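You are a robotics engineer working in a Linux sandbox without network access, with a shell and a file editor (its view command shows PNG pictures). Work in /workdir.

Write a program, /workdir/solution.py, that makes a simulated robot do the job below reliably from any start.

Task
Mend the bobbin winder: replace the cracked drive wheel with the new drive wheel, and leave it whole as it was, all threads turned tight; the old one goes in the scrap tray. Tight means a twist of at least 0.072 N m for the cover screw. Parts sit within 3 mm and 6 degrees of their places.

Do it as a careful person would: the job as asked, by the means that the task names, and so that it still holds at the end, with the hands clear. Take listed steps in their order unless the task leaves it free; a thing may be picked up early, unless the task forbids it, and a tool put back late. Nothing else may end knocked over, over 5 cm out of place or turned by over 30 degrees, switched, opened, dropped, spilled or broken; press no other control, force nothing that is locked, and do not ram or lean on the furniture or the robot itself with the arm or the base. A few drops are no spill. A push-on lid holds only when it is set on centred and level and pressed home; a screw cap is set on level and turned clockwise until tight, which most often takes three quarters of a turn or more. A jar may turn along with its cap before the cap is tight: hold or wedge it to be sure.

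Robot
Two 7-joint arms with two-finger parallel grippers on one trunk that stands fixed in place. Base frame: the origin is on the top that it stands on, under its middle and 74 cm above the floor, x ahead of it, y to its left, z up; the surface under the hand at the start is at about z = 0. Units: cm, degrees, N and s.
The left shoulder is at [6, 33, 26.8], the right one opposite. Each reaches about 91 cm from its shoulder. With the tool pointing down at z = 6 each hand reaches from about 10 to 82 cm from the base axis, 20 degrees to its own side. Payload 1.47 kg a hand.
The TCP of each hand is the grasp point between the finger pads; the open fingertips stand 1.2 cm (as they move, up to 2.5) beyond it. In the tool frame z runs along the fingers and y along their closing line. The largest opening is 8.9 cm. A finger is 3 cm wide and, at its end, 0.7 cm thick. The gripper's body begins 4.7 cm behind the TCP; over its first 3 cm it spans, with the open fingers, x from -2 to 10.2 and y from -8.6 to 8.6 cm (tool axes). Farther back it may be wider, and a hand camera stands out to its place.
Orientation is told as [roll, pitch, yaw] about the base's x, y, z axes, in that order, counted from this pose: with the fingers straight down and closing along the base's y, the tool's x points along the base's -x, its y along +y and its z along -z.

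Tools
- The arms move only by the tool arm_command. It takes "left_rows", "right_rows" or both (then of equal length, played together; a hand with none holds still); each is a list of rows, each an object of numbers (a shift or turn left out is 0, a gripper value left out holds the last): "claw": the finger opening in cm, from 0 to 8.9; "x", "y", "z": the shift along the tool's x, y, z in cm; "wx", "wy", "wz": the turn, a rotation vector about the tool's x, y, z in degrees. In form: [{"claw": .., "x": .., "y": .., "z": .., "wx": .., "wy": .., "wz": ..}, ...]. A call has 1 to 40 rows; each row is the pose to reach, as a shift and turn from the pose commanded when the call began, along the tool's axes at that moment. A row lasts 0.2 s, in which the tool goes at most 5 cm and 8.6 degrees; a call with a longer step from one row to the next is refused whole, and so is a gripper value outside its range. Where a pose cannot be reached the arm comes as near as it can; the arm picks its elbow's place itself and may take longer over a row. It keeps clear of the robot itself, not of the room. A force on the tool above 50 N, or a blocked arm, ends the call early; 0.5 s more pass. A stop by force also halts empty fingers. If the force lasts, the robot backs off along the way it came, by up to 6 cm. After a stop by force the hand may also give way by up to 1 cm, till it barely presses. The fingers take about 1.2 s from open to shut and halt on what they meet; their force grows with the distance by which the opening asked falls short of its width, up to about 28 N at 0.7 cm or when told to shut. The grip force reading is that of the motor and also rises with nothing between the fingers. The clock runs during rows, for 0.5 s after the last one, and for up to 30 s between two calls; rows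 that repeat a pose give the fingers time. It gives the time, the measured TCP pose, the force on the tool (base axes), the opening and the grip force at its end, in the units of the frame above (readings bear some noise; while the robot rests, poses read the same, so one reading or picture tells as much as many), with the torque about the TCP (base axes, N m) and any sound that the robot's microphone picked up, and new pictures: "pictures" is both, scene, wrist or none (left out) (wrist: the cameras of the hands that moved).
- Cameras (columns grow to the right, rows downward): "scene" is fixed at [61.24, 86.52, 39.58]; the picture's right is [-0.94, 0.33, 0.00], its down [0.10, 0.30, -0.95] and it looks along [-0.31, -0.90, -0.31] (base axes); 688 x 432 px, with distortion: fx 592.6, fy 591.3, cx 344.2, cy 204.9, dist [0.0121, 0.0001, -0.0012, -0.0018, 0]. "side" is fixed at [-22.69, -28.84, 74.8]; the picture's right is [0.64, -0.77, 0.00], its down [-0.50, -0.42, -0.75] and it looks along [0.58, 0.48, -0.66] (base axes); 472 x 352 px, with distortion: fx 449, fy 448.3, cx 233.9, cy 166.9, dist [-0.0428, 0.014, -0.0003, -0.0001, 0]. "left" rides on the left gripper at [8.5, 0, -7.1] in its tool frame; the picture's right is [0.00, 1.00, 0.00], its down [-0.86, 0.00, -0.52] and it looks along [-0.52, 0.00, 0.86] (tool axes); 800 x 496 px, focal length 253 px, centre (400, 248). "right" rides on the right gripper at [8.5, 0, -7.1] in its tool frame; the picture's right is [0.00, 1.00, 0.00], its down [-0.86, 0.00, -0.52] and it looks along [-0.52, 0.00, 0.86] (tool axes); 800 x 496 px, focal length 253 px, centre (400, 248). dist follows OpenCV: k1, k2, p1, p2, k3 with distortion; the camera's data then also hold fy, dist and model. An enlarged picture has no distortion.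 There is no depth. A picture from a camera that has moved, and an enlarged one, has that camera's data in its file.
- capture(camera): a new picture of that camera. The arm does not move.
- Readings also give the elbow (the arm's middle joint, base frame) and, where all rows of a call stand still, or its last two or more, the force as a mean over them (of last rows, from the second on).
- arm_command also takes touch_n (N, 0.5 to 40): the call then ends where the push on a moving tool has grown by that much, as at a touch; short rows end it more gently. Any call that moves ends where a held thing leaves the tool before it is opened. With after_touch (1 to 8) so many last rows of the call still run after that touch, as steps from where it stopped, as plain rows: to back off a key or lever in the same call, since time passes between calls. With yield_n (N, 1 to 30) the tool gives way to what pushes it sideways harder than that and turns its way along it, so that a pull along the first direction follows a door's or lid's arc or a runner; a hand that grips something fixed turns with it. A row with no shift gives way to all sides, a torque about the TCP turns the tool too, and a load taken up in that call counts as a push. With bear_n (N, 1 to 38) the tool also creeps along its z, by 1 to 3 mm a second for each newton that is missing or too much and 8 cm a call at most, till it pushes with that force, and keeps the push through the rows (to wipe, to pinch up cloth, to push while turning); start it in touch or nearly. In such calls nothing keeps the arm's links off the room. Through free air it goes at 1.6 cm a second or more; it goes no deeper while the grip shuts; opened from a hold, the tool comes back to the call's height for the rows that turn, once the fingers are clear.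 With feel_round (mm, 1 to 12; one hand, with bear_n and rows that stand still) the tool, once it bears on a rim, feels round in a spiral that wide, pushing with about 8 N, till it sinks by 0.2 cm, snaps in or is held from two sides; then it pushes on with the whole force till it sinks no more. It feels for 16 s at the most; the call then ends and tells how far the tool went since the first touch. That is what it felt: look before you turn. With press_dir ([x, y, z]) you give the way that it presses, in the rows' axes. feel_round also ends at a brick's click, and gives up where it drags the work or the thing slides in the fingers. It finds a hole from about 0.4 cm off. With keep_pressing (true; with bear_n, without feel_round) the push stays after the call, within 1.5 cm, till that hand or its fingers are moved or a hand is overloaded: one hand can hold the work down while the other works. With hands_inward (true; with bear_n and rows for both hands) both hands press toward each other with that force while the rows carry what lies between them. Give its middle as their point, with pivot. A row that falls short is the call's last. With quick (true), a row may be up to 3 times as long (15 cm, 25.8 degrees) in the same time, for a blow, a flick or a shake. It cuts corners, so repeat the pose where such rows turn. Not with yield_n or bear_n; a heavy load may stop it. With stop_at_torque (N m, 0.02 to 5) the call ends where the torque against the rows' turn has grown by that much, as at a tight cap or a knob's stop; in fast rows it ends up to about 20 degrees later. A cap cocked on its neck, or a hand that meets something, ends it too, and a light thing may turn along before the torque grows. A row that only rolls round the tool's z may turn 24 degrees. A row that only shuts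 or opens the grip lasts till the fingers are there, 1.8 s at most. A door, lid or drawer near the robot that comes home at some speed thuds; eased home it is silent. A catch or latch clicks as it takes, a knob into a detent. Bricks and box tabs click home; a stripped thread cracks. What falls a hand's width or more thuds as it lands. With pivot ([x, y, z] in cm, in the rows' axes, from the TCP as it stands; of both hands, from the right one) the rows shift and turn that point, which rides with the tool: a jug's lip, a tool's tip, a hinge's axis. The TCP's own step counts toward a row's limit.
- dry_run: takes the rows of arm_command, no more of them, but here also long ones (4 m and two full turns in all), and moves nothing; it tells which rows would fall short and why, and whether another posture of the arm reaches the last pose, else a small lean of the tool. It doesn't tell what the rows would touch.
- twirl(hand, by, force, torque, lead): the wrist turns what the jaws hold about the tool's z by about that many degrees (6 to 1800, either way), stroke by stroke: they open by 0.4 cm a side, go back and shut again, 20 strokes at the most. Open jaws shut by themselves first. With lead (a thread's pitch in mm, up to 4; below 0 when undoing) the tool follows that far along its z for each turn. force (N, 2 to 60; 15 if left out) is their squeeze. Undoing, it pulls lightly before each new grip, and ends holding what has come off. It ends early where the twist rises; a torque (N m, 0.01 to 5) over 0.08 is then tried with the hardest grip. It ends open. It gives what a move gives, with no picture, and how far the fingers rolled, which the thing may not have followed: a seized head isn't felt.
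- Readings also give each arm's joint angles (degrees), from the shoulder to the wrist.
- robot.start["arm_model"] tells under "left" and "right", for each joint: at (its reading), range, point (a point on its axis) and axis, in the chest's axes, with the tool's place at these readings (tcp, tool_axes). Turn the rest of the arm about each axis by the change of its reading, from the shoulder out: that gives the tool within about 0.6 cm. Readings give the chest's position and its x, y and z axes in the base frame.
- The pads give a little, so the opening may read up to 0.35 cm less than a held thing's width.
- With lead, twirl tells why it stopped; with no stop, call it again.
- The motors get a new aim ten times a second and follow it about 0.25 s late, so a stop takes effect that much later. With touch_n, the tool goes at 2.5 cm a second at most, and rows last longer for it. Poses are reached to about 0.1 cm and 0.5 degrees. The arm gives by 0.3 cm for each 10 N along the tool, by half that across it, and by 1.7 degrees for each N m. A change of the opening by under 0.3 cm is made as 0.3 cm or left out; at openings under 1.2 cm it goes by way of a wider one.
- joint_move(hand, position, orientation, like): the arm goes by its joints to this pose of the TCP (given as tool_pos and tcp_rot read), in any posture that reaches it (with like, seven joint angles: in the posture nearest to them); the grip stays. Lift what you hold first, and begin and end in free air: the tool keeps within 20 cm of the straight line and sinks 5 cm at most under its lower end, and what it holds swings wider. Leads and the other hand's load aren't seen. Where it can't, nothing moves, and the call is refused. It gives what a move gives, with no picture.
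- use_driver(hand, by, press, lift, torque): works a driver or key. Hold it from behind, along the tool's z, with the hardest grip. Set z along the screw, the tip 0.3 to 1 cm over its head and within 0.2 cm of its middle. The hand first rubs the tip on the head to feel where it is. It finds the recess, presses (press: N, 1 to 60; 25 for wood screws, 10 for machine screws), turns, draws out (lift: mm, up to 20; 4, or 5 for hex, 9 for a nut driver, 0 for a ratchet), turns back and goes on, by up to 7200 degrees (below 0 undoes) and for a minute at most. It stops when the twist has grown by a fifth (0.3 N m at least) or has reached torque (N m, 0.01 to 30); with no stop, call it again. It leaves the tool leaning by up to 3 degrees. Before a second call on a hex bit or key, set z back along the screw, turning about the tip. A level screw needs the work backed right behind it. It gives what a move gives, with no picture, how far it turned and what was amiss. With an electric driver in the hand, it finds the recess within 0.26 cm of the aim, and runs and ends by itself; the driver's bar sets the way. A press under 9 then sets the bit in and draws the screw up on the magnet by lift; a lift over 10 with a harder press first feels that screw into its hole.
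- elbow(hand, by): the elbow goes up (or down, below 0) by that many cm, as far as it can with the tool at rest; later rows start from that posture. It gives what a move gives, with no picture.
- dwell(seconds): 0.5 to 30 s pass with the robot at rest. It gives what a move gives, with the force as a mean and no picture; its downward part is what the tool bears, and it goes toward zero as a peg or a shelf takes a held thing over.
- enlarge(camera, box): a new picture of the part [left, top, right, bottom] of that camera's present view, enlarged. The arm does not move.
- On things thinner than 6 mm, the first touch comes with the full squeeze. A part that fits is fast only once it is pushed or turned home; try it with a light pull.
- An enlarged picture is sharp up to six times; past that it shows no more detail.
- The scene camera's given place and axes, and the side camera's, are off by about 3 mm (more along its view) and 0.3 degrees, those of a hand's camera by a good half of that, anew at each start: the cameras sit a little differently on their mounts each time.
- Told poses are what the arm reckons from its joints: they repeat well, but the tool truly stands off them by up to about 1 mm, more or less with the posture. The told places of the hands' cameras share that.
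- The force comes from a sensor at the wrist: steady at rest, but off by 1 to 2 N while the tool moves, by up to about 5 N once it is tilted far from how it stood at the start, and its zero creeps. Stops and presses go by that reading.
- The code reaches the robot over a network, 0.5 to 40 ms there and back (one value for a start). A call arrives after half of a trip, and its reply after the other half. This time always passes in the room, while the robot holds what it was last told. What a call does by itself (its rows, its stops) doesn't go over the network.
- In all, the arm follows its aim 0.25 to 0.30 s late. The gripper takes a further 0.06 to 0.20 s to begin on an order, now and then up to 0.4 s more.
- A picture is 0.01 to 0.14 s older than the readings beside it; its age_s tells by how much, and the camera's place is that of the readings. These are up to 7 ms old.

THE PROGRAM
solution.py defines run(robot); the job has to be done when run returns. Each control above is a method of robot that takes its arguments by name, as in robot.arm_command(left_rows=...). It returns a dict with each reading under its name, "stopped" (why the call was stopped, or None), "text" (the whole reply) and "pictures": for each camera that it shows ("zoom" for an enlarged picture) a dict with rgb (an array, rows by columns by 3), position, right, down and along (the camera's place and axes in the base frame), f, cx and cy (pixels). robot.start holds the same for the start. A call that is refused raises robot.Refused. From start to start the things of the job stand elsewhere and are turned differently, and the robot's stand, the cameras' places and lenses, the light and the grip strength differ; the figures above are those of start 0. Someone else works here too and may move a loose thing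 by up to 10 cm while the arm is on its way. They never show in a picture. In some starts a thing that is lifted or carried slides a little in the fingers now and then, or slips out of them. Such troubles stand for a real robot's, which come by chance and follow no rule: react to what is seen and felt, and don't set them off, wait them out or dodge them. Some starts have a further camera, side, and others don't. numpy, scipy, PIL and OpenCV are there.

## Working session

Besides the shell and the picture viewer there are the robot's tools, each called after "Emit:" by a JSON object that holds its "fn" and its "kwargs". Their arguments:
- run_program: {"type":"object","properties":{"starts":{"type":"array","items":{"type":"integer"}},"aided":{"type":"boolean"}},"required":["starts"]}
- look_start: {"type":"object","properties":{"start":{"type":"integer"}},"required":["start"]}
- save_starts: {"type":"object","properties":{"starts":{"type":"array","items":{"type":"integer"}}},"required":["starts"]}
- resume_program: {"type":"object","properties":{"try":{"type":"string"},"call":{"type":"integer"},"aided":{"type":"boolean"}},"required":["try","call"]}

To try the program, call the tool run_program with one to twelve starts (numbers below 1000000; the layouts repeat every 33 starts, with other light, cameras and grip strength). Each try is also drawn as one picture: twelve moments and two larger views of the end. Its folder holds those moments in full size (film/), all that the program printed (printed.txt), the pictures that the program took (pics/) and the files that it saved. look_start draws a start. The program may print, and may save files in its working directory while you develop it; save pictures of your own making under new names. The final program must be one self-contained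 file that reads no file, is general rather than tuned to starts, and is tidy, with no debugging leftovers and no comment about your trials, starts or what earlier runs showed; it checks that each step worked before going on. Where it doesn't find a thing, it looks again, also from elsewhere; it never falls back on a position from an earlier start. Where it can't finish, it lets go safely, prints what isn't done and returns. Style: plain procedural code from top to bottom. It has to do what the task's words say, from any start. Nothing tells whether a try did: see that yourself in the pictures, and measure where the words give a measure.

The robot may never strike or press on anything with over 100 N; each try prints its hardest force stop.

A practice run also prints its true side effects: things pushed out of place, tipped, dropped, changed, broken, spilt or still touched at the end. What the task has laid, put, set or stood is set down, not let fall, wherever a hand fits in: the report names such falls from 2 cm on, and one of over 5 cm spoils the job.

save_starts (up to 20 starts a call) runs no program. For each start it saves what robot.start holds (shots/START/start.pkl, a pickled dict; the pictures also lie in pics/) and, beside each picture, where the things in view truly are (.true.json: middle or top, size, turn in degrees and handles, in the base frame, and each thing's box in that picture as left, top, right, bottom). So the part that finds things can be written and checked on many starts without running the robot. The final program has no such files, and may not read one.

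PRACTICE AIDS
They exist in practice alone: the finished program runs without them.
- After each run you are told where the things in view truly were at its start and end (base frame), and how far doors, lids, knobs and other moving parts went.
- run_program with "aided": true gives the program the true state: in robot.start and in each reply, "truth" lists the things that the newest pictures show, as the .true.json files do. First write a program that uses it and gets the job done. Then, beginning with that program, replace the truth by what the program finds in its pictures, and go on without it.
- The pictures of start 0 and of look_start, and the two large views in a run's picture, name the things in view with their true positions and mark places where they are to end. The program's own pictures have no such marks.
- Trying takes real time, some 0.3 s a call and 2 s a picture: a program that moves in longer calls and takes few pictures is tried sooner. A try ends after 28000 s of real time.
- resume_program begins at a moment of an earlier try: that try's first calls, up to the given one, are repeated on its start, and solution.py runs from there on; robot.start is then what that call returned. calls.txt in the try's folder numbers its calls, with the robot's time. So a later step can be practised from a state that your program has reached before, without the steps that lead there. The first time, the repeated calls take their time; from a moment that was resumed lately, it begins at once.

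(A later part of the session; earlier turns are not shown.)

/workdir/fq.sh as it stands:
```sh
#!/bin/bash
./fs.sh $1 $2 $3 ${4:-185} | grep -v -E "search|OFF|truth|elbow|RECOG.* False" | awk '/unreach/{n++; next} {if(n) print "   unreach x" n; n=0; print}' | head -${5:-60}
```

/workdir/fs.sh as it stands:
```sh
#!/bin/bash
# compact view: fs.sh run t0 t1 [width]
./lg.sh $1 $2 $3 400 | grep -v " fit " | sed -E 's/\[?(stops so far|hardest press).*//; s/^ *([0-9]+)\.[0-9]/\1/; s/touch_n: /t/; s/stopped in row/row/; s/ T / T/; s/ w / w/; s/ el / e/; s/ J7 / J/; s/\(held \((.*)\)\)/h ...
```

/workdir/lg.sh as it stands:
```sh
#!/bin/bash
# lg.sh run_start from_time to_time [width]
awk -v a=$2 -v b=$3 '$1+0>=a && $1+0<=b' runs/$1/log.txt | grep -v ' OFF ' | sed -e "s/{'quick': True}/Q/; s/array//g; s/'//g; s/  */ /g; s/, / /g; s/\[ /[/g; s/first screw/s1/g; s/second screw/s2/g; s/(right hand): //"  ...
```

Emit:
{"fn": "run_program", "kwargs": {"starts": [108,114,115,122,125,136,137,105,112,120], "aided": true}}

```text
start 108: the program ran to its end; ended at 300 s after 261 calls; force stops 0; side effects: none; picture: runs/079_start108/film.png
truly, at the start (base frame, cm): bobbin winder middle [20.2, -21.0, 5.5], turned -74.0 degrees; new drive wheel middle [32.8, -12.4, 1.1], turned 27.0 degrees; wheel cover middle [19.3, -18.1, 6.9], turned -74.0 degrees; bobbin middle [19.3, -18.1, 10.0], turned -74.0 degrees; cover screw middle [18.1, -13.9, 8.0], turned -74.0 degrees; cover screw middle [20.5, -22.3, 8.0], turned -74.0 degrees; bobbin collar middle [19.3, -18.1, 9.0], turned -74.0 degrees; scrap top [28.2, 1.5, 0.4], turned 137.0 degrees; leaflet middle [57.4, -1.3, 13.3], turned -49.0 degrees; cross screwdriver middle [52.0, -28.2, 7.8], turned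 -45.0 degrees; scrap tray middle [28.2, 1.5, 1.1], turned 137.0 degrees
truly, at the end (base frame, cm): bobbin winder middle [20.1, -21.0, 5.5], turned -74.0 degrees; new drive wheel middle [32.8, -12.4, 1.1], turned 27.0 degrees; wheel cover middle [19.3, -18.2, 7.0], turned -74.0 degrees; bobbin middle [35.3, -22.0, 0.6], turned -93.0 degrees; cover screw middle [18.1, -13.9, 8.0], turned -74.0 degrees; cover screw middle [47.6, -24.0, 4.1], turned 113.0 degrees; bobbin collar middle [36.4, -34.0, 0.5], turned 19.0 degrees; scrap top [28.2, 1.5, 0.4], turned 137.0 degrees; cross screwdriver middle [52.0, -28.2, 7.8], turned -45.0 degrees; leaflet middle [57.4, -1.3, 13.3], turned -49.0 degrees; scrap tray middle [28.2, 1.5, 1.1], turned 137.0 degrees
Trying again: the first screw slipped out of the fingers.
  t 200.8 step 4
Trying again: the fingers did not close on the first screw.
  t 233.7 step 4
Stopped: (dev stop). Not done:
t 300.4 cpu 28

start 114: the program ran to its end; ended at 497 s after 464 calls; force stops 0; side effects: none; picture: runs/079_start114/film.png
truly, at the start (base frame, cm): bobbin winder middle [24.1, -23.5, 5.5], turned 11.0 degrees; new drive wheel middle [29.3, -44.9, 1.1], turned 14.0 degrees; wheel cover middle [21.2, -24.1, 6.9], turned 11.0 degrees; bobbin middle [21.2, -24.1, 10.0], turned 11.0 degrees; cover screw middle [16.9, -24.9, 8.0], turned 11.0 degrees; cover screw middle [25.5, -23.2, 8.0], turned 11.0 degrees; bobbin collar middle [21.2, -24.0, 9.0], turned 11.0 degrees; scrap top [9.3, -11.3, 0.4], turned -47.0 degrees; leaflet middle [44.3, 7.7, 13.3], turned -54.0 degrees; cross screwdriver middle [52.9, -29.9, 7.8], turned -38.0 degrees
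truly, at the end (base frame, cm): bobbin winder middle [24.1, -23.6, 5.5], turned 10.0 degrees; new drive wheel middle [29.3, -44.9, 1.1], turned 14.0 degrees; wheel cover middle [21.2, -24.2, 7.0], turned 10.0 degrees; bobbin middle [25.3, -8.1, 0.6], turned 31.0 degrees; cover screw middle [16.8, -24.9, 8.0], turned 10.0 degrees; cover screw middle [48.2, -26.3, 4.1], turned 53.0 degrees; bobbin collar middle [36.3, -36.2, 0.5], turned 142.0 degrees; scrap top [9.3, -11.3, 0.4], turned -47.0 degrees; cross screwdriver middle [52.9, -29.9, 7.8], turned -38.0 degrees; leaflet middle [44.3, 7.7, 13.3], turned -54.0 degrees; scrap tray middle [9.3, -11.3, 1.1], turned -47.0 degrees
Trying again: the first screw slipped out of the fingers.
  t 228.9 step 4
Trying again: the first screw is nowhere to be seen.
  t 285.7 step 4
Trying again: the first screw does not come free.
  t 442.3 step 4
Stopped: (dev stop). Not done:
t 497.0 cpu 145

start 115: the program ran to its end; ended at 338 s after 323 calls; force stops 0; side effects: none; picture: runs/079_start115/film.png
truly, at the start (base frame, cm): bobbin winder middle [20.0, -18.9, 5.5], turned -92.0 degrees; new drive wheel middle [35.0, -32.3, 1.1], turned 44.0 degrees; wheel cover middle [20.1, -15.9, 6.9], turned -92.0 degrees; bobbin middle [20.1, -15.9, 10.0], turned -92.0 degrees; cover screw middle [20.3, -11.5, 8.0], turned -92.0 degrees; cover screw middle [19.9, -20.3, 8.0], turned -92.0 degrees; bobbin collar middle [20.1, -15.9, 9.0], turned -92.0 degrees; scrap top [26.7, 8.9, 0.4], turned -70.0 degrees; cross screwdriver middle [50.2, -32.8, 7.8], turned -51.0 degrees; leaflet middle [54.6, -9.0, 13.3], turned -42.0 degrees; scrap tray middle [26.7, 8.9, 1.1], turned -70.0 degrees
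truly, at the end (base frame, cm): bobbin winder middle [20.0, -18.9, 5.5], turned -92.0 degrees; new drive wheel middle [35.0, -32.3, 1.1], turned 44.0 degrees; wheel cover middle [20.1, -15.9, 7.0], turned -92.0 degrees; bobbin middle [35.1, -17.9, 0.6], turned -112.0 degrees; cover screw middle [20.3, -11.5, 8.0], turned -92.0 degrees; cover screw middle [46.3, -28.3, 4.1], turned -102.0 degrees; bobbin collar middle [32.1, -10.9, 0.5], turned 3.0 degrees; scrap top [26.7, 8.9, 0.4], turned -70.0 degrees; cross screwdriver middle [50.2, -32.8, 7.8], turned -51.0 degrees; leaflet middle [54.6, -9.0, 13.3], turned -42.0 degrees; scrap tray middle [26.7, 8.9, 1.1], turned -70.0 degrees
Trying again: the first screw slipped out of the fingers.
  t 187.8 step 4
Stopped: (dev stop). Not done:
t 337.5 cpu 43

start 122: the program ran to its end; ended at 325 s after 268 calls; force stops 0; side effects: none; picture: runs/079_start122/film.png
truly, at the start (base frame, cm): bobbin winder middle [32.5, -20.4, 5.5], turned -15.0 degrees; new drive wheel middle [30.4, -39.7, 1.1], turned 95.0 degrees; wheel cover middle [29.6, -19.6, 6.9], turned -15.0 degrees; bobbin middle [29.6, -19.6, 10.0], turned -15.0 degrees; cover screw middle [25.3, -18.5, 8.0], turned -15.0 degrees; cover screw middle [33.8, -20.8, 8.0], turned -15.0 degrees; bobbin collar middle [29.6, -19.6, 9.0], turned -15.0 degrees; scrap top [15.1, -3.6, 0.4], turned -82.0 degrees; leaflet middle [50.1, 0.1, 13.3], turned -50.0 degrees; cross screwdriver middle [51.9, -35.7, 7.8], turned -46.0 degrees; scrap tray middle [15.1, -3.6, 1.1], turned -82.0 degrees
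truly, at the end (base frame, cm): bobbin winder middle [32.5, -20.4, 5.5], turned -15.0 degrees; new drive wheel middle [30.4, -39.7, 1.1], turned 95.0 degrees; wheel cover middle [29.6, -19.7, 7.0], turned -15.0 degrees; bobbin middle [28.6, -3.7, 0.6], turned 4.0 degrees; cover screw middle [25.3, -18.5, 8.0], turned -15.0 degrees; cover screw middle [47.7, -31.5, 4.1], turned -62.0 degrees; bobbin collar middle [35.7, -7.7, 0.5], turned -77.0 degrees; scrap top [15.1, -3.6, 0.4], turned -82.0 degrees; cross screwdriver middle [51.9, -35.7, 7.8], turned -46.0 degrees; leaflet middle [50.1, 0.1, 13.3], turned -50.0 degrees
Trying again: the collar slipped out of the fingers.
  t 109.7 step 3
Trying again: the first screw slipped out of the fingers.
  t 235.2 step 4
Stopped: (dev stop). Not done:
t 325.1 cpu 65

start 125: the program ran to its end; ended at 553 s after 555 calls; force stops 0; side effects: none; picture: runs/079_start125/film.png
truly, at the start (base frame, cm): bobbin winder middle [31.2, -15.1, 5.5], turned -64.0 degrees; new drive wheel middle [14.4, -12.4, 1.1], turned 126.0 degrees; wheel cover middle [29.8, -12.5, 6.9], turned -64.0 degrees; bobbin middle [29.8, -12.5, 10.0], turned -64.0 degrees; cover screw middle [27.9, -8.5, 8.0], turned -64.0 degrees; cover screw middle [31.8, -16.4, 8.0], turned -64.0 degrees; bobbin collar middle [29.8, -12.5, 9.0], turned -64.0 degrees; scrap top [17.3, 8.5, 0.4], turned -52.0 degrees; leaflet middle [53.1, -9.2, 13.3], turned -83.0 degrees; cross screwdriver middle [30.3, -42.5, 7.8], turned -84.0 degrees; scrap tray middle [17.3, 8.5, 1.1], turned -52.0 degrees
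truly, at the end (base frame, cm): bobbin winder middle [31.2, -15.2, 5.5], turned -64.0 degrees; new drive wheel middle [14.4, -12.4, 1.1], turned 126.0 degrees; wheel cover middle [29.8, -12.5, 7.0], turned -63.0 degrees; bobbin middle [32.9, 5.6, 0.6], turned -46.0 degrees; cover screw middle [27.9, -8.5, 8.0], turned -63.0 degrees; cover screw middle [29.6, -36.5, 4.1], turned 24.0 degrees; bobbin collar middle [26.0, 0.5, 0.5], turned 22.0 degrees; scrap top [17.3, 8.5, 0.4], turned -52.0 degrees; cross screwdriver middle [30.3, -42.5, 7.8], turned -84.0 degrees; leaflet middle [53.1, -9.2, 13.3], turned -83.0 degrees
Trying again: the first screw slipped out of the fingers.
  t 206.2 step 4
Trying again: cannot get a good hold of the first screw.
  t 422.4 step 4
Stopped: (dev stop). Not done:
t 552.8 cpu 75

start 136: the program ran to its end; ended at 462 s after 418 calls; force stops 0; side effects: none; picture: runs/079_start136/film.png
truly, at the start (base frame, cm): bobbin winder middle [26.6, -24.9, 5.5], turned 7.0 degrees; new drive wheel middle [43.4, -45.5, 1.1], turned -72.0 degrees; wheel cover middle [23.6, -25.3, 6.9], turned 7.0 degrees; bobbin middle [23.6, -25.3, 10.0], turned 7.0 degrees; cover screw middle [19.3, -25.9, 8.0], turned 7.0 degrees; cover screw middle [28.0, -24.7, 8.0], turned 7.0 degrees; bobbin collar middle [23.6, -25.3, 9.0], turned 7.0 degrees; scrap top [12.9, -6.0, 0.4], turned -13.0 degrees; leaflet middle [51.4, -1.7, 13.3], turned -37.0 degrees; cross screwdriver middle [57.4, -30.6, 7.8], turned -41.0 degrees
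truly, at the end (base frame, cm): bobbin winder middle [26.6, -24.9, 5.5], turned 7.0 degrees; new drive wheel middle [43.4, -45.5, 1.1], turned -72.0 degrees; wheel cover middle [23.6, -25.3, 7.0], turned 7.0 degrees; bobbin middle [27.7, -9.3, 0.6], turned 27.0 degrees; cover screw middle [19.3, -25.9, 8.0], turned 8.0 degrees; cover screw middle [52.9, -26.7, 4.1], turned -160.0 degrees; bobbin collar middle [32.7, -39.3, 0.5], turned 123.0 degrees; scrap top [12.9, -6.0, 0.4], turned -13.0 degrees; cross screwdriver middle [57.6, -30.7, 7.8], turned -38.0 degrees; leaflet middle [51.4, -1.7, 13.3], turned -37.0 degrees
Trying again: the first screw slipped out of the fingers.
  t 200.2 step 4
Stopped: (dev stop). Not done:
t 462.4 cpu 99

start 137: the program ran to its end; ended at 499 s after 516 calls; force stops 0; side effects: none; picture: runs/079_start137/film.png
truly, at the start (base frame, cm): bobbin winder middle [29.6, -14.6, 5.5], turned -23.0 degrees; new drive wheel middle [12.5, -40.7, 1.1], turned 105.0 degrees; wheel cover middle [26.9, -13.5, 6.9], turned -23.0 degrees; bobbin middle [26.9, -13.5, 10.0], turned -23.0 degrees; cover screw middle [22.8, -11.7, 8.0], turned -23.0 degrees; cover screw middle [30.9, -15.2, 8.0], turned -23.0 degrees; bobbin collar middle [26.9, -13.5, 9.0], turned -23.0 degrees; scrap top [18.8, 5.2, 0.4], turned -63.0 degrees; leaflet middle [51.2, -0.8, 13.3], turned -58.0 degrees; cross screwdriver middle [44.9, -35.2, 7.8], turned -52.0 degrees; scrap tray middle [18.8, 5.2, 1.1], turned -63.0 degrees
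truly, at the end (base frame, cm): bobbin winder middle [29.5, -14.8, 5.5], turned -24.0 degrees; new drive wheel middle [12.5, -40.7, 1.1], turned 105.0 degrees; wheel cover middle [26.8, -13.6, 7.0], turned -24.0 degrees; bobbin middle [31.9, -1.4, 0.6], turned -24.0 degrees; cover screw middle [22.8, -11.8, 8.0], turned -24.0 degrees; cover screw middle [35.5, -15.7, 5.8], turned 119.0 degrees; bobbin collar middle [37.0, -5.4, 0.5], turned 52.0 degrees; cracked drive wheel middle [26.8, -13.6, 6.9], turned -24.0 degrees; scrap top [18.8, 5.2, 0.4], turned -63.0 degrees; cross screwdriver middle [44.9, -35.2, 7.8], turned -52.0 degrees; leaflet middle [51.2, -0.8, 13.3], turned -58.0 degrees
Trying again: the first screw slipped out of the fingers.
  t 202.1 step 4
Trying again: the first screw has not stayed where it was put.
  t 217.7 step 4
Trying again: the fingers did not close on the first screw.
  t 228.5 step 4
Trying again: the first screw is nowhere to be seen.
  t 314.2 step 4
Trying again: the first screw is nowhere to be seen.
  t 399.8 step 4
Stopped: the first screw is nowhere to be seen. Not done:
t 499.1 cpu 211

start 105: the program ran to its end; ended at 346 s after 302 calls; force stops 0; side effects: none; picture: runs/079_start105/film.png
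truly, at the start (base frame, cm): bobbin winder middle [31.5, -20.8, 5.5], turned -6.0 degrees; new drive wheel middle [36.5, -39.7, 1.1], turned -48.0 degrees; wheel cover middle [28.5, -20.5, 6.9], turned -6.0 degrees; bobbin middle [28.5, -20.5, 10.0], turned -6.0 degrees; cover screw middle [24.1, -20.0, 8.0], turned -6.0 degrees; cover screw middle [32.9, -21.0, 8.0], turned -6.0 degrees; bobbin collar middle [28.5, -20.5, 9.0], turned -6.0 degrees; scrap top [31.4, 3.1, 0.4], turned -20.0 degrees; leaflet middle [58.2, 4.4, 13.3], turned -38.0 degrees; cross screwdriver middle [59.7, -30.0, 7.8], turned -39.0 degrees; scrap tray middle [31.4, 3.1, 1.1], turned -20.0 degrees
truly, at the end (base frame, cm): bobbin winder middle [31.4, -21.0, 5.5], turned -7.0 degrees; new drive wheel middle [36.5, -39.7, 1.1], turned -48.0 degrees; wheel cover middle [28.4, -20.6, 7.0], turned -7.0 degrees; bobbin middle [23.6, -6.5, 0.6], turned 33.0 degrees; cover screw middle [24.0, -20.1, 8.0], turned -7.0 degrees; cover screw middle [34.4, -20.9, 6.3], turned 32.0 degrees; bobbin collar middle [42.6, -7.4, 0.5], turned 58.0 degrees; cracked drive wheel middle [28.4, -20.6, 6.9], turned -7.0 degrees; scrap top [31.4, 3.1, 0.4], turned -20.0 degrees; cross screwdriver middle [59.7, -30.0, 7.8], turned -39.0 degrees; scrap tray middle [31.4, 3.1, 1.1], turned -20.0 degrees; leaflet middle [58.2, 4.4, 13.3], turned -38.0 degrees
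Trying again: the first screw slipped out of the fingers.
  t 213.0 step 4
Trying again: the first screw does not come free.
  t 260.9 step 4
Trying again: the first screw has not stayed where it was put.
  t 300.6 step 4
Trying again: the fingers did not close on the first screw.
  t 311.4 step 4
Trying again: the hand cannot get at the first screw.
  t 332.2 step 4
Stopped: the hand cannot get at the first screw. Not done:
t 345.7 cpu 65

start 112: the program ran to its end; ended at 248 s after 206 calls; force stops 0; side effects: none; picture: runs/079_start112/film.png
truly, at the start (base frame, cm): bobbin winder middle [22.1, -15.9, 5.5], turned -83.0 degrees; wheel cover middle [21.8, -12.9, 6.9], turned -83.0 degrees; bobbin middle [21.8, -12.9, 10.0], turned -83.0 degrees; cover screw middle [21.2, -8.5, 8.0], turned -83.0 degrees; cover screw middle [22.3, -17.3, 8.0], turned -83.0 degrees; bobbin collar middle [21.8, -12.9, 9.0], turned -83.0 degrees; scrap top [13.0, 2.7, 0.4], turned -66.0 degrees; cross screwdriver middle [25.2, -40.6, 7.8], turned -85.0 degrees; leaflet middle [45.0, -25.6, 13.3], turned -96.0 degrees; scrap tray middle [13.0, 2.7, 1.1], turned -66.0 degrees
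truly, at the end (base frame, cm): bobbin winder middle [22.1, -15.9, 5.5], turned -83.0 degrees; new drive wheel middle [-0.2, -18.2, 1.1], turned -47.0 degrees; wheel cover middle [21.8, -12.9, 7.0], turned -83.0 degrees; bobbin middle [27.8, 4.1, 0.6], turned -62.0 degrees; cover screw middle [21.2, -8.6, 8.0], turned -83.0 degrees; cover screw middle [19.5, -27.0, 0.4], turned 62.0 degrees; bobbin collar middle [32.8, -6.8, 0.5], turned 2.0 degrees; scrap top [13.0, 2.7, 0.4], turned -66.0 degrees; cross screwdriver middle [25.2, -40.6, 7.8], turned -85.0 degrees; leaflet middle [45.0, -25.6, 13.3], turned -96.0 degrees
Trying again: the first screw slipped out of the fingers.
  t 199.4 step 4
Trying again: the hand cannot get at the first screw.
  t 227.7 step 4
Trying again: the hand cannot get at the first screw.
  t 234.7 step 4
Trying again: the hand cannot get at the first screw.
  t 237.5 step 4
Trying again: the hand cannot get at the first screw.
  t 240.2 step 4
Stopped: the hand cannot get at the first screw. Not done:
t 247.7 cpu 38

start 120: the program ran to its end; ended at 342 s after 297 calls; force stops 0; side effects: none; picture: runs/079_start120/film.png
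truly, at the start (base frame, cm): bobbin winder middle [25.3, -22.8, 5.5], turned -128.0 degrees; new drive wheel middle [13.9, -39.6, 1.1], turned 129.0 degrees; wheel cover middle [27.1, -20.4, 6.9], turned -128.0 degrees; bobbin middle [27.1, -20.4, 10.0], turned -128.0 degrees; cover screw middle [29.8, -16.9, 8.0], turned -128.0 degrees; cover screw middle [24.4, -23.9, 8.0], turned -128.0 degrees; bobbin collar middle [27.1, -20.4, 9.0], turned -128.0 degrees; scrap top [20.7, 0.0, 0.4], turned -59.0 degrees; cross screwdriver middle [24.1, -46.7, 7.8], turned -91.0 degrees; leaflet middle [50.2, -20.3, 13.3], turned -99.0 degrees; scrap tray middle [20.7, 0.0, 1.1], turned -59.0 degrees
truly, at the end (base frame, cm): bobbin winder middle [25.2, -22.8, 5.5], turned -128.0 degrees; new drive wheel middle [13.9, -39.6, 1.1], turned 129.0 degrees; wheel cover middle [27.1, -20.4, 7.0], turned -128.0 degrees; bobbin middle [34.1, -7.3, 0.6], turned -107.0 degrees; cover screw middle [29.8, -16.9, 8.0], turned -128.0 degrees; cover screw middle [24.1, -40.7, 4.1], turned 32.0 degrees; bobbin collar middle [35.2, 3.7, 0.5], turned 22.0 degrees; scrap top [20.7, 0.0, 0.4], turned -59.0 degrees; cross screwdriver middle [24.1, -46.7, 7.8], turned -91.0 degrees; leaflet middle [50.2, -20.3, 13.3], turned -99.0 degrees; scrap tray middle [20.7, 0.0, 1.1], turned -59.0 degrees
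Trying again: the first screw slipped out of the fingers.
  t 206.9 step 4
Stopped: (dev stop). Not done:
t 341.7 cpu 51
```

```bash
cd /workdir; cat > hi.sh <<'E'
#!/bin/bash
./fs.sh $1 $2 $3 150 | grep -E " > |RECOG.*True|SCREW|MISHAP|DROP|forearm" | sed -E 's/\(\[[^]]* 8.0\] 0\) ?//; s/ cpu.*//; s/<run_path>.//' | cut -c1-125 | head -${4:-40}
E
chmod +x hi.sh; for s in 125 136 105; do echo == $s; ./hi.sh 079_start$s 195 600 26; done
```

```text
== 125
202 #137 > insert s1 stand (-6 0 4.9) 13
205 #140 DROP s1 5
206 #141 MISHAP Mishap: the s1 slipped out of the fingers
211 #146 > take s1 
211 #149 RECOG 17 s1 [31.36 -32.51 0. ] True [31.51 -32.49 0.39] 78 [([31.5 -32.5 0.4] 77)]
217 #153 RECOG 18 s1 [31.43 -32.54 -0. ] True [31.48 -32.48 0.39] 78 [([31.5 -32.5 0.4] 77)]
226 #161 > park s1 78
234 #168 > take s1 
234 #170 RECOG 20 s1 [37.16 -0.59 0. ] True [36.98 -0.39 0.39] 78 [([36.9 -0.4 0.4] 78)]
238 #174 RECOG 21 s1 [37.05 -0.47 0. ] True [36.99 -0.47 0.39] 78 [([36.9 -0.4 0.4] 78)]
242 #178 RECOG 22 s1 [37.05 -0.55 0. ] True [36.96 -0.41 0.39] 78 [([36.9 -0.4 0.4] 78)]
251 #186 > park s1 78
257 #193 > take s1 
257 #195 RECOG 24 s1 [36.92 -0.4 0. ] True [36.74 -0.33 0.39] 78 [([36.7 -0.3 0.4] 78)]
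260 #199 RECOG 25 s1 [36.8 -0.41 -0. ] True [36.73 -0.35 0.39] 78 [([36.7 -0.3 0.4] 78)]
269 #207 > park s1 78
275 #214 > take s1 
275 #216 RECOG 27 s1 [36.99 -0.52 0. ] True [36.78 -0.41 0.39] 78 [([36.8 -0.4 0.4] 78)]
278 #220 RECOG 28 s1 [36.84 -0.49 -0. ] True [36.85 -0.39 0.39] 78 [([36.8 -0.4 0.4] 78)]
287 #228 > park s1 78
293 #235 > take s1 
293 #237 RECOG 30 s1 [36.97 -0.5 0. ] True [36.8 -0.39 0.39] 78 [([36.7 -0.4 0.4] 78)]
298 #241 RECOG 31 s1 [36.87 -0.46 -0. ] True [37.04 -0.59 0.8 ] 180 [([36.7 -0.4 0.4] 78)]
301 #245 RECOG 32 s1 [37.04 -0.59 -0. ] True [36.76 -0.4 0.39] 78 [([36.7 -0.4 0.4] 78)]
309 #253 > park s1 78
316 #260 > take s1 
== 136
199 #146 DROP at lift s1 9
200 #147 MISHAP Mishap: the s1 slipped out of the fingers
205 #152 > take s1 
205 #160 > hunt s1 
231 #188 RECOG 41 s1 [31.39 -23.92 5.52] True [31.35 -23.86 5.91] 78 [([31.3 -23.8 5.9] 78)]
231 #188 > drag s1 
235 #192 RECOG 42 s1 [31.27 -23.81 5.52] True [31.44 -23.71 5.91] 78 [([31.3 -23.8 5.9] 78)]
247 #199 > take s1 
247 #201 RECOG 44 s1 [32.03 -23.63 5.52] True [31.74 -23.7 5.91] 78 [([31.7 -23.8 5.8] 78)]
247 #201 > drag s1 
252 #205 RECOG 45 s1 [31.65 -23.67 5.52] True [31.84 -23.69 5.91] 78 [([31.7 -23.8 5.8] 78)]
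264 #212 > take s1 
264 #214 RECOG 47 s1 [32.4 -23.62 5.52] True [32.15 -23.67 5.91] 78 [([32.1 -23.7 5.9] 78)]
264 #214 > drag s1 
268 #218 RECOG 48 s1 [32.07 -23.64 5.52] True [32.22 -23.68 5.91] 78 [([32.1 -23.7 5.9] 78)]
281 #225 > take s1 
281 #232 > hunt s1 
289 #237 RECOG 55 s1 [33.21 -23.69 5.52] True [33.18 -23.53 5.91] 78 [([33.1 -23.5 5.8] 78)]
289 #237 > drag s1 
293 #241 RECOG 56 s1 [33.1 -23.49 5.52] True [33.25 -23.46 5.91] 78 [([33.1 -23.5 5.8] 78)]
305 #248 > take s1 
305 #250 RECOG 58 s1 [34.02 -23.22 5.52] True [33.83 -23.22 5.91] 78 [([33.8 -23.3 5.9] 78)]
305 #250 > drag s1 
309 #254 RECOG 59 s1 [33.74 -23.17 5.52] True [33.84 -23.27 5.91] 78 [([33.8 -23.3 5.9] 78)]
312 #258 RECOG 60 s1 [33.76 -23.22 5.52] True [33.83 -23.31 5.91] 78 [([33.8 -23.3 5.9] 78)]
324 #265 > take s1 
== 105
199 #126 > take s1 
209 #138 > insert s1 stand (-6 0 4.9) 13
211 #141 DROP s1 4
213 #142 MISHAP Mishap: the s1 slipped out of the fingers
217 #147 > take s1 
217 #150 RECOG 17 s1 [48.93 -21.68 0. ] True [49.12 -21.67 0.39] 78 [([49.1 -21.8 0.4] 78)]
222 #154 RECOG 18 s1 [49.05 -21.59 0. ] True [49.07 -21.77 0.39] 78 [([49.1 -21.8 0.4] 78)]
230 #162 > insert s1 cover (np.float64(4.4) 0 3.75) -78
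239 #177 SCREW 20 0.75 0.78 -76 [-0.01 -0.05 -0.01] [32.91 -20.88 11.65] ([32.9 -20.9 11.6] 2)
244 #180 SCREW 21 0.83 0.83 -76 [-0.12 0.03 -0. ] [32.93 -21.01 8.4 ] ([32.9 -21.0 8.5] 0)
249 #185 > take s1 
260 #201 MISHAP Mishap: the s1 does not come free
290 #226 > take s1 
300 #243 MISHAP Mishap: the s1 has not stayed where it was put
305 #248 > take s1 
311 #261 MISHAP Mishap: the fingers did not close on the s1
316 #266 > take s1 
316 #274 > hunt s1 
332 #295 RECOG 50 s1 [34.45 -19.8 5.52] True [34.4 -20.9 6.32] 180 [([34.4 -20.9 6.3] 180)]
332 #295 > drag s1 
332 #295 MISHAP Cramped: the hand cannot get at the s1
340 #300 > take s1 
340 #300 > drag s1 
```

```bash
cd /workdir && ./fq.sh 079_start105 239 262 175; echo ...; ./fq.sh 079_start105 283 301 175; echo; ./fq.sh 079_start114 434 443 175;  echo; ./fq.sh 079_start125 234 251 150
```

```text
239 #176 r 2 {quick: False} [32.14 -22.46 13.84] [0.5 78.0 -115.8] F [0.9 0.0 1.4] T0.08 w0.87 e24 J-80 h[32.95 -20.93 12.46] 
239 #177 SCREW 20 0.75 0.78 -76 [-0.01 -0.05 -0.01] [32.91 -20.88 11.65] ([32.9 -20.9 11.6] 2)
242 #178 r 1 [32.12 -22.4 12.15] [1.4 75.7 -116.1] F [0.9 0.1 1.5] T0.08 w0.87 e25 J-80 h[32.89 -20.92 10.69] 
244 #179 r 9 {t4} [32.14 -22.44 10.78] [1.2 75.8 -116.2] F [0.7 0.0 1.6] T0.07 w0.87 e25 J-82 h[32.91 -20.96 9.32] row 9 TOUCH 
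244 #180 SCREW 21 0.83 0.83 -76 [-0.12 0.03 -0. ] [32.93 -21.01 8.4 ] ([32.9 -21.0 8.5] 0)
245 #181 r 1 [32.14 -22.44 10.79] [2.0 75.3 -115.5] F [0.8 -0.1 1.3] T0.07 w2.0 e25 J-81 
246 #182 r 2 [32.13 -22.47 16.07] [1.8 75.2 -115.8] F [1.1 -0.6 1.1] T0.14 w2.0 e24 J-73 
249 #185 r 12 {quick: False} [32.12 -22.39 19.98] [-0.1 0.0 -117.5] F [-0.3 -0.2 0.1] T0.0 w2.0 e45 J-2 
249 #185 > take s1 
251 #189 r 2 Q [34.14 -19.95 17.59] [0.2 -12.9 -141.2] F [-0.3 0.1 0.3] T0.01 w2.0 e52 J16 
251 #190 measured winder True [28.5 -20.47 0.04] -6.2 [9.26 8.81] [(in winder [31.5 -20.8 5.5] -6.0 0) (ive wheel [36.5 -39.7 1.1] -48.0 0) (eel cover [28.5 -20.5 7.0] -6.0 0)
253 #192 r 1 Q [33.68 -20.26 14.71] [0.1 -13.0 -141.3] F [-0.6 -0.2 0.5] T0.02 w2.0 e52 J15 
254 #194 r 1 [33.29 -20.63 12.4] [0.1 -13.0 -141.3] F [-0.3 -0.4 0.5] T0.01 w2.0 e52 J16 
255 #195 r 3 {t5} [33.02 -20.81 11.21] [0.2 -13.0 -141.3] F [-0.6 -0.4 0.3] T0.01 w2.0 e53 J16 
256 #196 r 1 [33.04 -20.83 11.2] [0.3 -12.9 -141.3] F [0.3 -1.5 0.4] T0.0 w0.87 e53 J16 
258 #197 r 12 {t12} [33.03 -20.86 11.22] [0.2 -13.1 -141.3] F [0.6 -1.2 0.7] T0.0 w0.87 e53 J16 h[32.87 -20.99 9.32] row 3 TOUCH 
258 #198 r 1 [33.04 -20.88 11.22] [-0.4 -13.0 -141.1] F [1.1 -0.6 -0.2] T0.03 w0.87 e53 J15 h[32.87 -21.  9.32] 
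260 #199 r 1 [33.04 -20.88 11.22] [-0.5 -13.0 -141.1] F [-0.6 -0.1 0.6] T0.02 w2.0 e53 J15 
260 #200 r 2 [34.02 -20.17 16.35] [-0.5 -12.9 -141.1] F [-0.4 -0.2 0.4] T0.01 w2.0 e52 J15 
260 #201 MISHAP <run_path>.Mishap: the s1 does not come free
...
283 #222 r 11 Q [32.87 -21.06 10.9] [0.2 -0.1 -60.2] F [0.4 -0.8 0.3] T-0.02 w0.87 e55 J-78 
285 #223 r 8 Q [32.89 -21.11 12.42] [0.0 -0.1 -179.9] F [-0.2 -0.1 0.1] T0.0 w1.96 e55 J29 
287 #224 r 1 [32.89 -21.11 12.41] [0.0 -0.1 -179.9] F [-0.2 -0.2 0.0] T0.0 w0.0 e55 J29 
289 #225 r 17 {t3} [32.86 -21.08 11.73] [0.0 -0.1 -179.9] F [0.0 -0.2 0.9] T0.01 w0.0 e55 J29 row 9 TOUCH 
290 #226 r 1 [32.86 -21.05 14.72] [0.0 -0.1 -179.9] F [0.0 -0.3 0.5] T0.0 w0.0 e55 J29 
290 #226 HEAD 9.3
290 #226 > take s1 
291 #231 r 1 Q [34.57 -21.21 17.62] [0.1 -13.1 173.4] F [-0.7 -0.3 0.4] T0.0 w2.0 e56 J27 
291 #232 measured winder True [28.47 -20.53 0.03] -6.5 [9.25 8.82] [(in winder [31.5 -20.9 5.5] -6.0 0) (ive wheel [36.5 -39.7 1.1] -48.0 0) (eel cover [28.5 -20.5 7.0] -6.0 0
292 #234 r 1 Q [33.82 -21.17 14.76] [0.2 -13.2 173.4] F [-0.6 -0.3 0.3] T0.01 w2.0 e56 J27 
293 #236 r 1 [33.28 -21.02 12.3] [0.1 -13.1 173.4] F [-0.8 -0.6 0.3] T-0.01 w2.0 e56 J26 
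294 #237 r 3 {t5} [33.03 -21.03 11.21] [0.2 -13.1 173.4] F [-0.5 -0.3 0.5] T0.0 w2.0 e56 J26 
296 #238 r 1 [33.02 -21.02 11.2] [0.1 -13.2 173.9] F [-0.8 0.3 0.4] T0.0 w0.92 e56 J25 
297 #239 r 12 {t12} [33.25 -21.0 11.81] [0.0 -12.9 173.9] F [-2.5 -1.3 12.7] T0.0 w0.87 e56 J26 h[33.08 -21.  9.89] row 3 TOUCH 
298 #240 r 1 [33.56 -20.94 11.64] [-0.3 -12.3 173.9] F [0.0 -1.5 18.1] T0.01 w0.92 e56 J25 h[33.41 -20.93 9.72] 
299 #241 r 1 [33.57 -20.94 11.64] [-0.3 -12.3 173.9] F [-0.6 -0.4 0.5] T0.0 w1.96 e56 J25 
300 #242 r 2 [34.23 -21.24 15.81] [-0.3 -12.8 173.9] F [-0.6 -0.4 0.5] T0.0 w1.96 e56 J26 
300 #243 MISHAP <run_path>.Mishap: the s1 has not stayed where it was put

434 #393 r 5 Q [26.46 -21.87 17.52] [0.2 -13.2 -124.4] F [-0.2 -0.4 0.4] T-0.01 w2.01 e51 J1 
434 #394 measured winder True [21.2 -24.06 0.01] 11.0 [9.27 8.82] [(in winder [24.1 -23.5 5.5] 11.0 0) (ive wheel [29.3 -44.9 1.1] 14.0 0) (eel cover [21.2 -24.1 7.0] 11.0 0) 
435 #396 r 1 Q [26.11 -22.37 14.78] [0.1 -13.1 -124.2] F [-0.4 -0.3 0.4] T-0.01 w2.01 e51 J1 
436 #398 r 1 [25.82 -22.86 12.31] [0.1 -13.2 -124.2] F [-0.4 -0.3 0.5] T-0.01 w2.01 e52 J2 
437 #399 r 3 {t5} [25.68 -23.08 11.26] [0.1 -13.1 -124.2] F [-0.5 -0.3 0.6] T0.0 w2.01 e52 J2 
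438 #400 r 1 [25.64 -23.05 11.26] [0.0 -13.1 -124.1] F [-2.2 0.8 0.8] T-0.01 w0.91 e52 J2 
439 #401 r 12 {t12} [25.63 -23.11 11.27] [0.1 -13.3 -124.2] F [-1.9 -2.5 2.6] T0.0 w0.91 e52 J1 h[25.52 -23.31 9.29] row 3 TOUCH 
440 #402 r 1 [25.64 -23.11 11.28] [0.1 -13.3 -124.2] F [-1.9 -3.2 2.8] T0.0 w0.91 e52 J1 h[25.53 -23.31 9.3 ] 
441 #403 r 1 [25.7 -23.1 11.24] [-0.2 -12.9 -124.1] F [-0.2 -0.3 0.6] T-0.02 w2.01 e52 J1 
442 #404 r 2 [26.33 -22.05 16.42] [-0.2 -12.8 -124.1] F [-0.1 -0.5 0.5] T-0.01 w2.01 e51 J0 
442 #405 MISHAP <run_path>.Mishap: the s1 does not come free

234 #168 r 2 [35.91 0.51 7.88] [-0.2 -0.1 139.9] F [0.1 0.1 0.0] T0.0 w2.0 e54 J100 
234 #168 > take s1 
234 #169 STRAYS 019_wide s1 13 [37.16 -0.59 0. ] [29.47 -5.28 5.55] [24.13 1.3 0. ] [10.06 11.74 0. ] cpu 1.4
234 #170 RECOG 20 s1 [37.16 -0.59 0. ] True [36.98 -0.39 0.39] 78 [([27.9 -8.5 8.0] 0) ([36.9 -0.4 0.4] 78)] cpu 1.0
238 #173 r 1 Q [38.33 -1.6 9.07] [-0.1 -0.2 137.2] F [0.0 -0.2 -0.2] T0.01 w2.6 e55 J96 
238 #174 RECOG 21 s1 [37.05 -0.47 0. ] True [36.99 -0.47 0.39] 78 [([27.9 -8.5 8.0] 0) ([36.9 -0.4 0.4] 78)] cpu 1.0
242 #177 r 10 Q [38.39 -1.61 9.13] [0.2 -0.2 -39.3] F [0.3 -0.2 0.0] T0.0 w2.6 e51 J-67 
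242 #178 RECOG 22 s1 [37.05 -0.55 0. ] True [36.96 -0.41 0.39] 78 [([27.9 -8.5 8.0] 0) ([36.9 -0.4 0.4] 78)] cpu 0.9
244 #180 r 1 Q [38.29 -1.62 6.52] [-0.2 -0.1 -41.7] F [-0.1 -0.1 0.4] T0.01 w2.6 e50 J-63 
245 #182 r 1 [38.35 -1.58 4.01] [-0.1 0.0 -41.6] F [0.0 -0.3 0.1] T0.01 w2.6 e49 J-60 
246 #183 r 3 {t5} [38.27 -1.58 2.6] [-0.1 -0.1 -41.6] F [0.0 -0.1 0.1] T0.01 w2.6 e49 J-59 
247 #184 r 1 [38.27 -1.58 2.59] [-0.1 -0.1 -41.8] F [0.1 -0.1 0.1] T0.01 w0.88 e49 J-59 
249 #185 r 6 {t12} [38.25 -1.65 4.75] [-0.1 -0.1 -41.8] F [0.1 -0.1 0.1] T0.0 w0.88 e50 J-61 h[37.53 -1.  2.72] 
```

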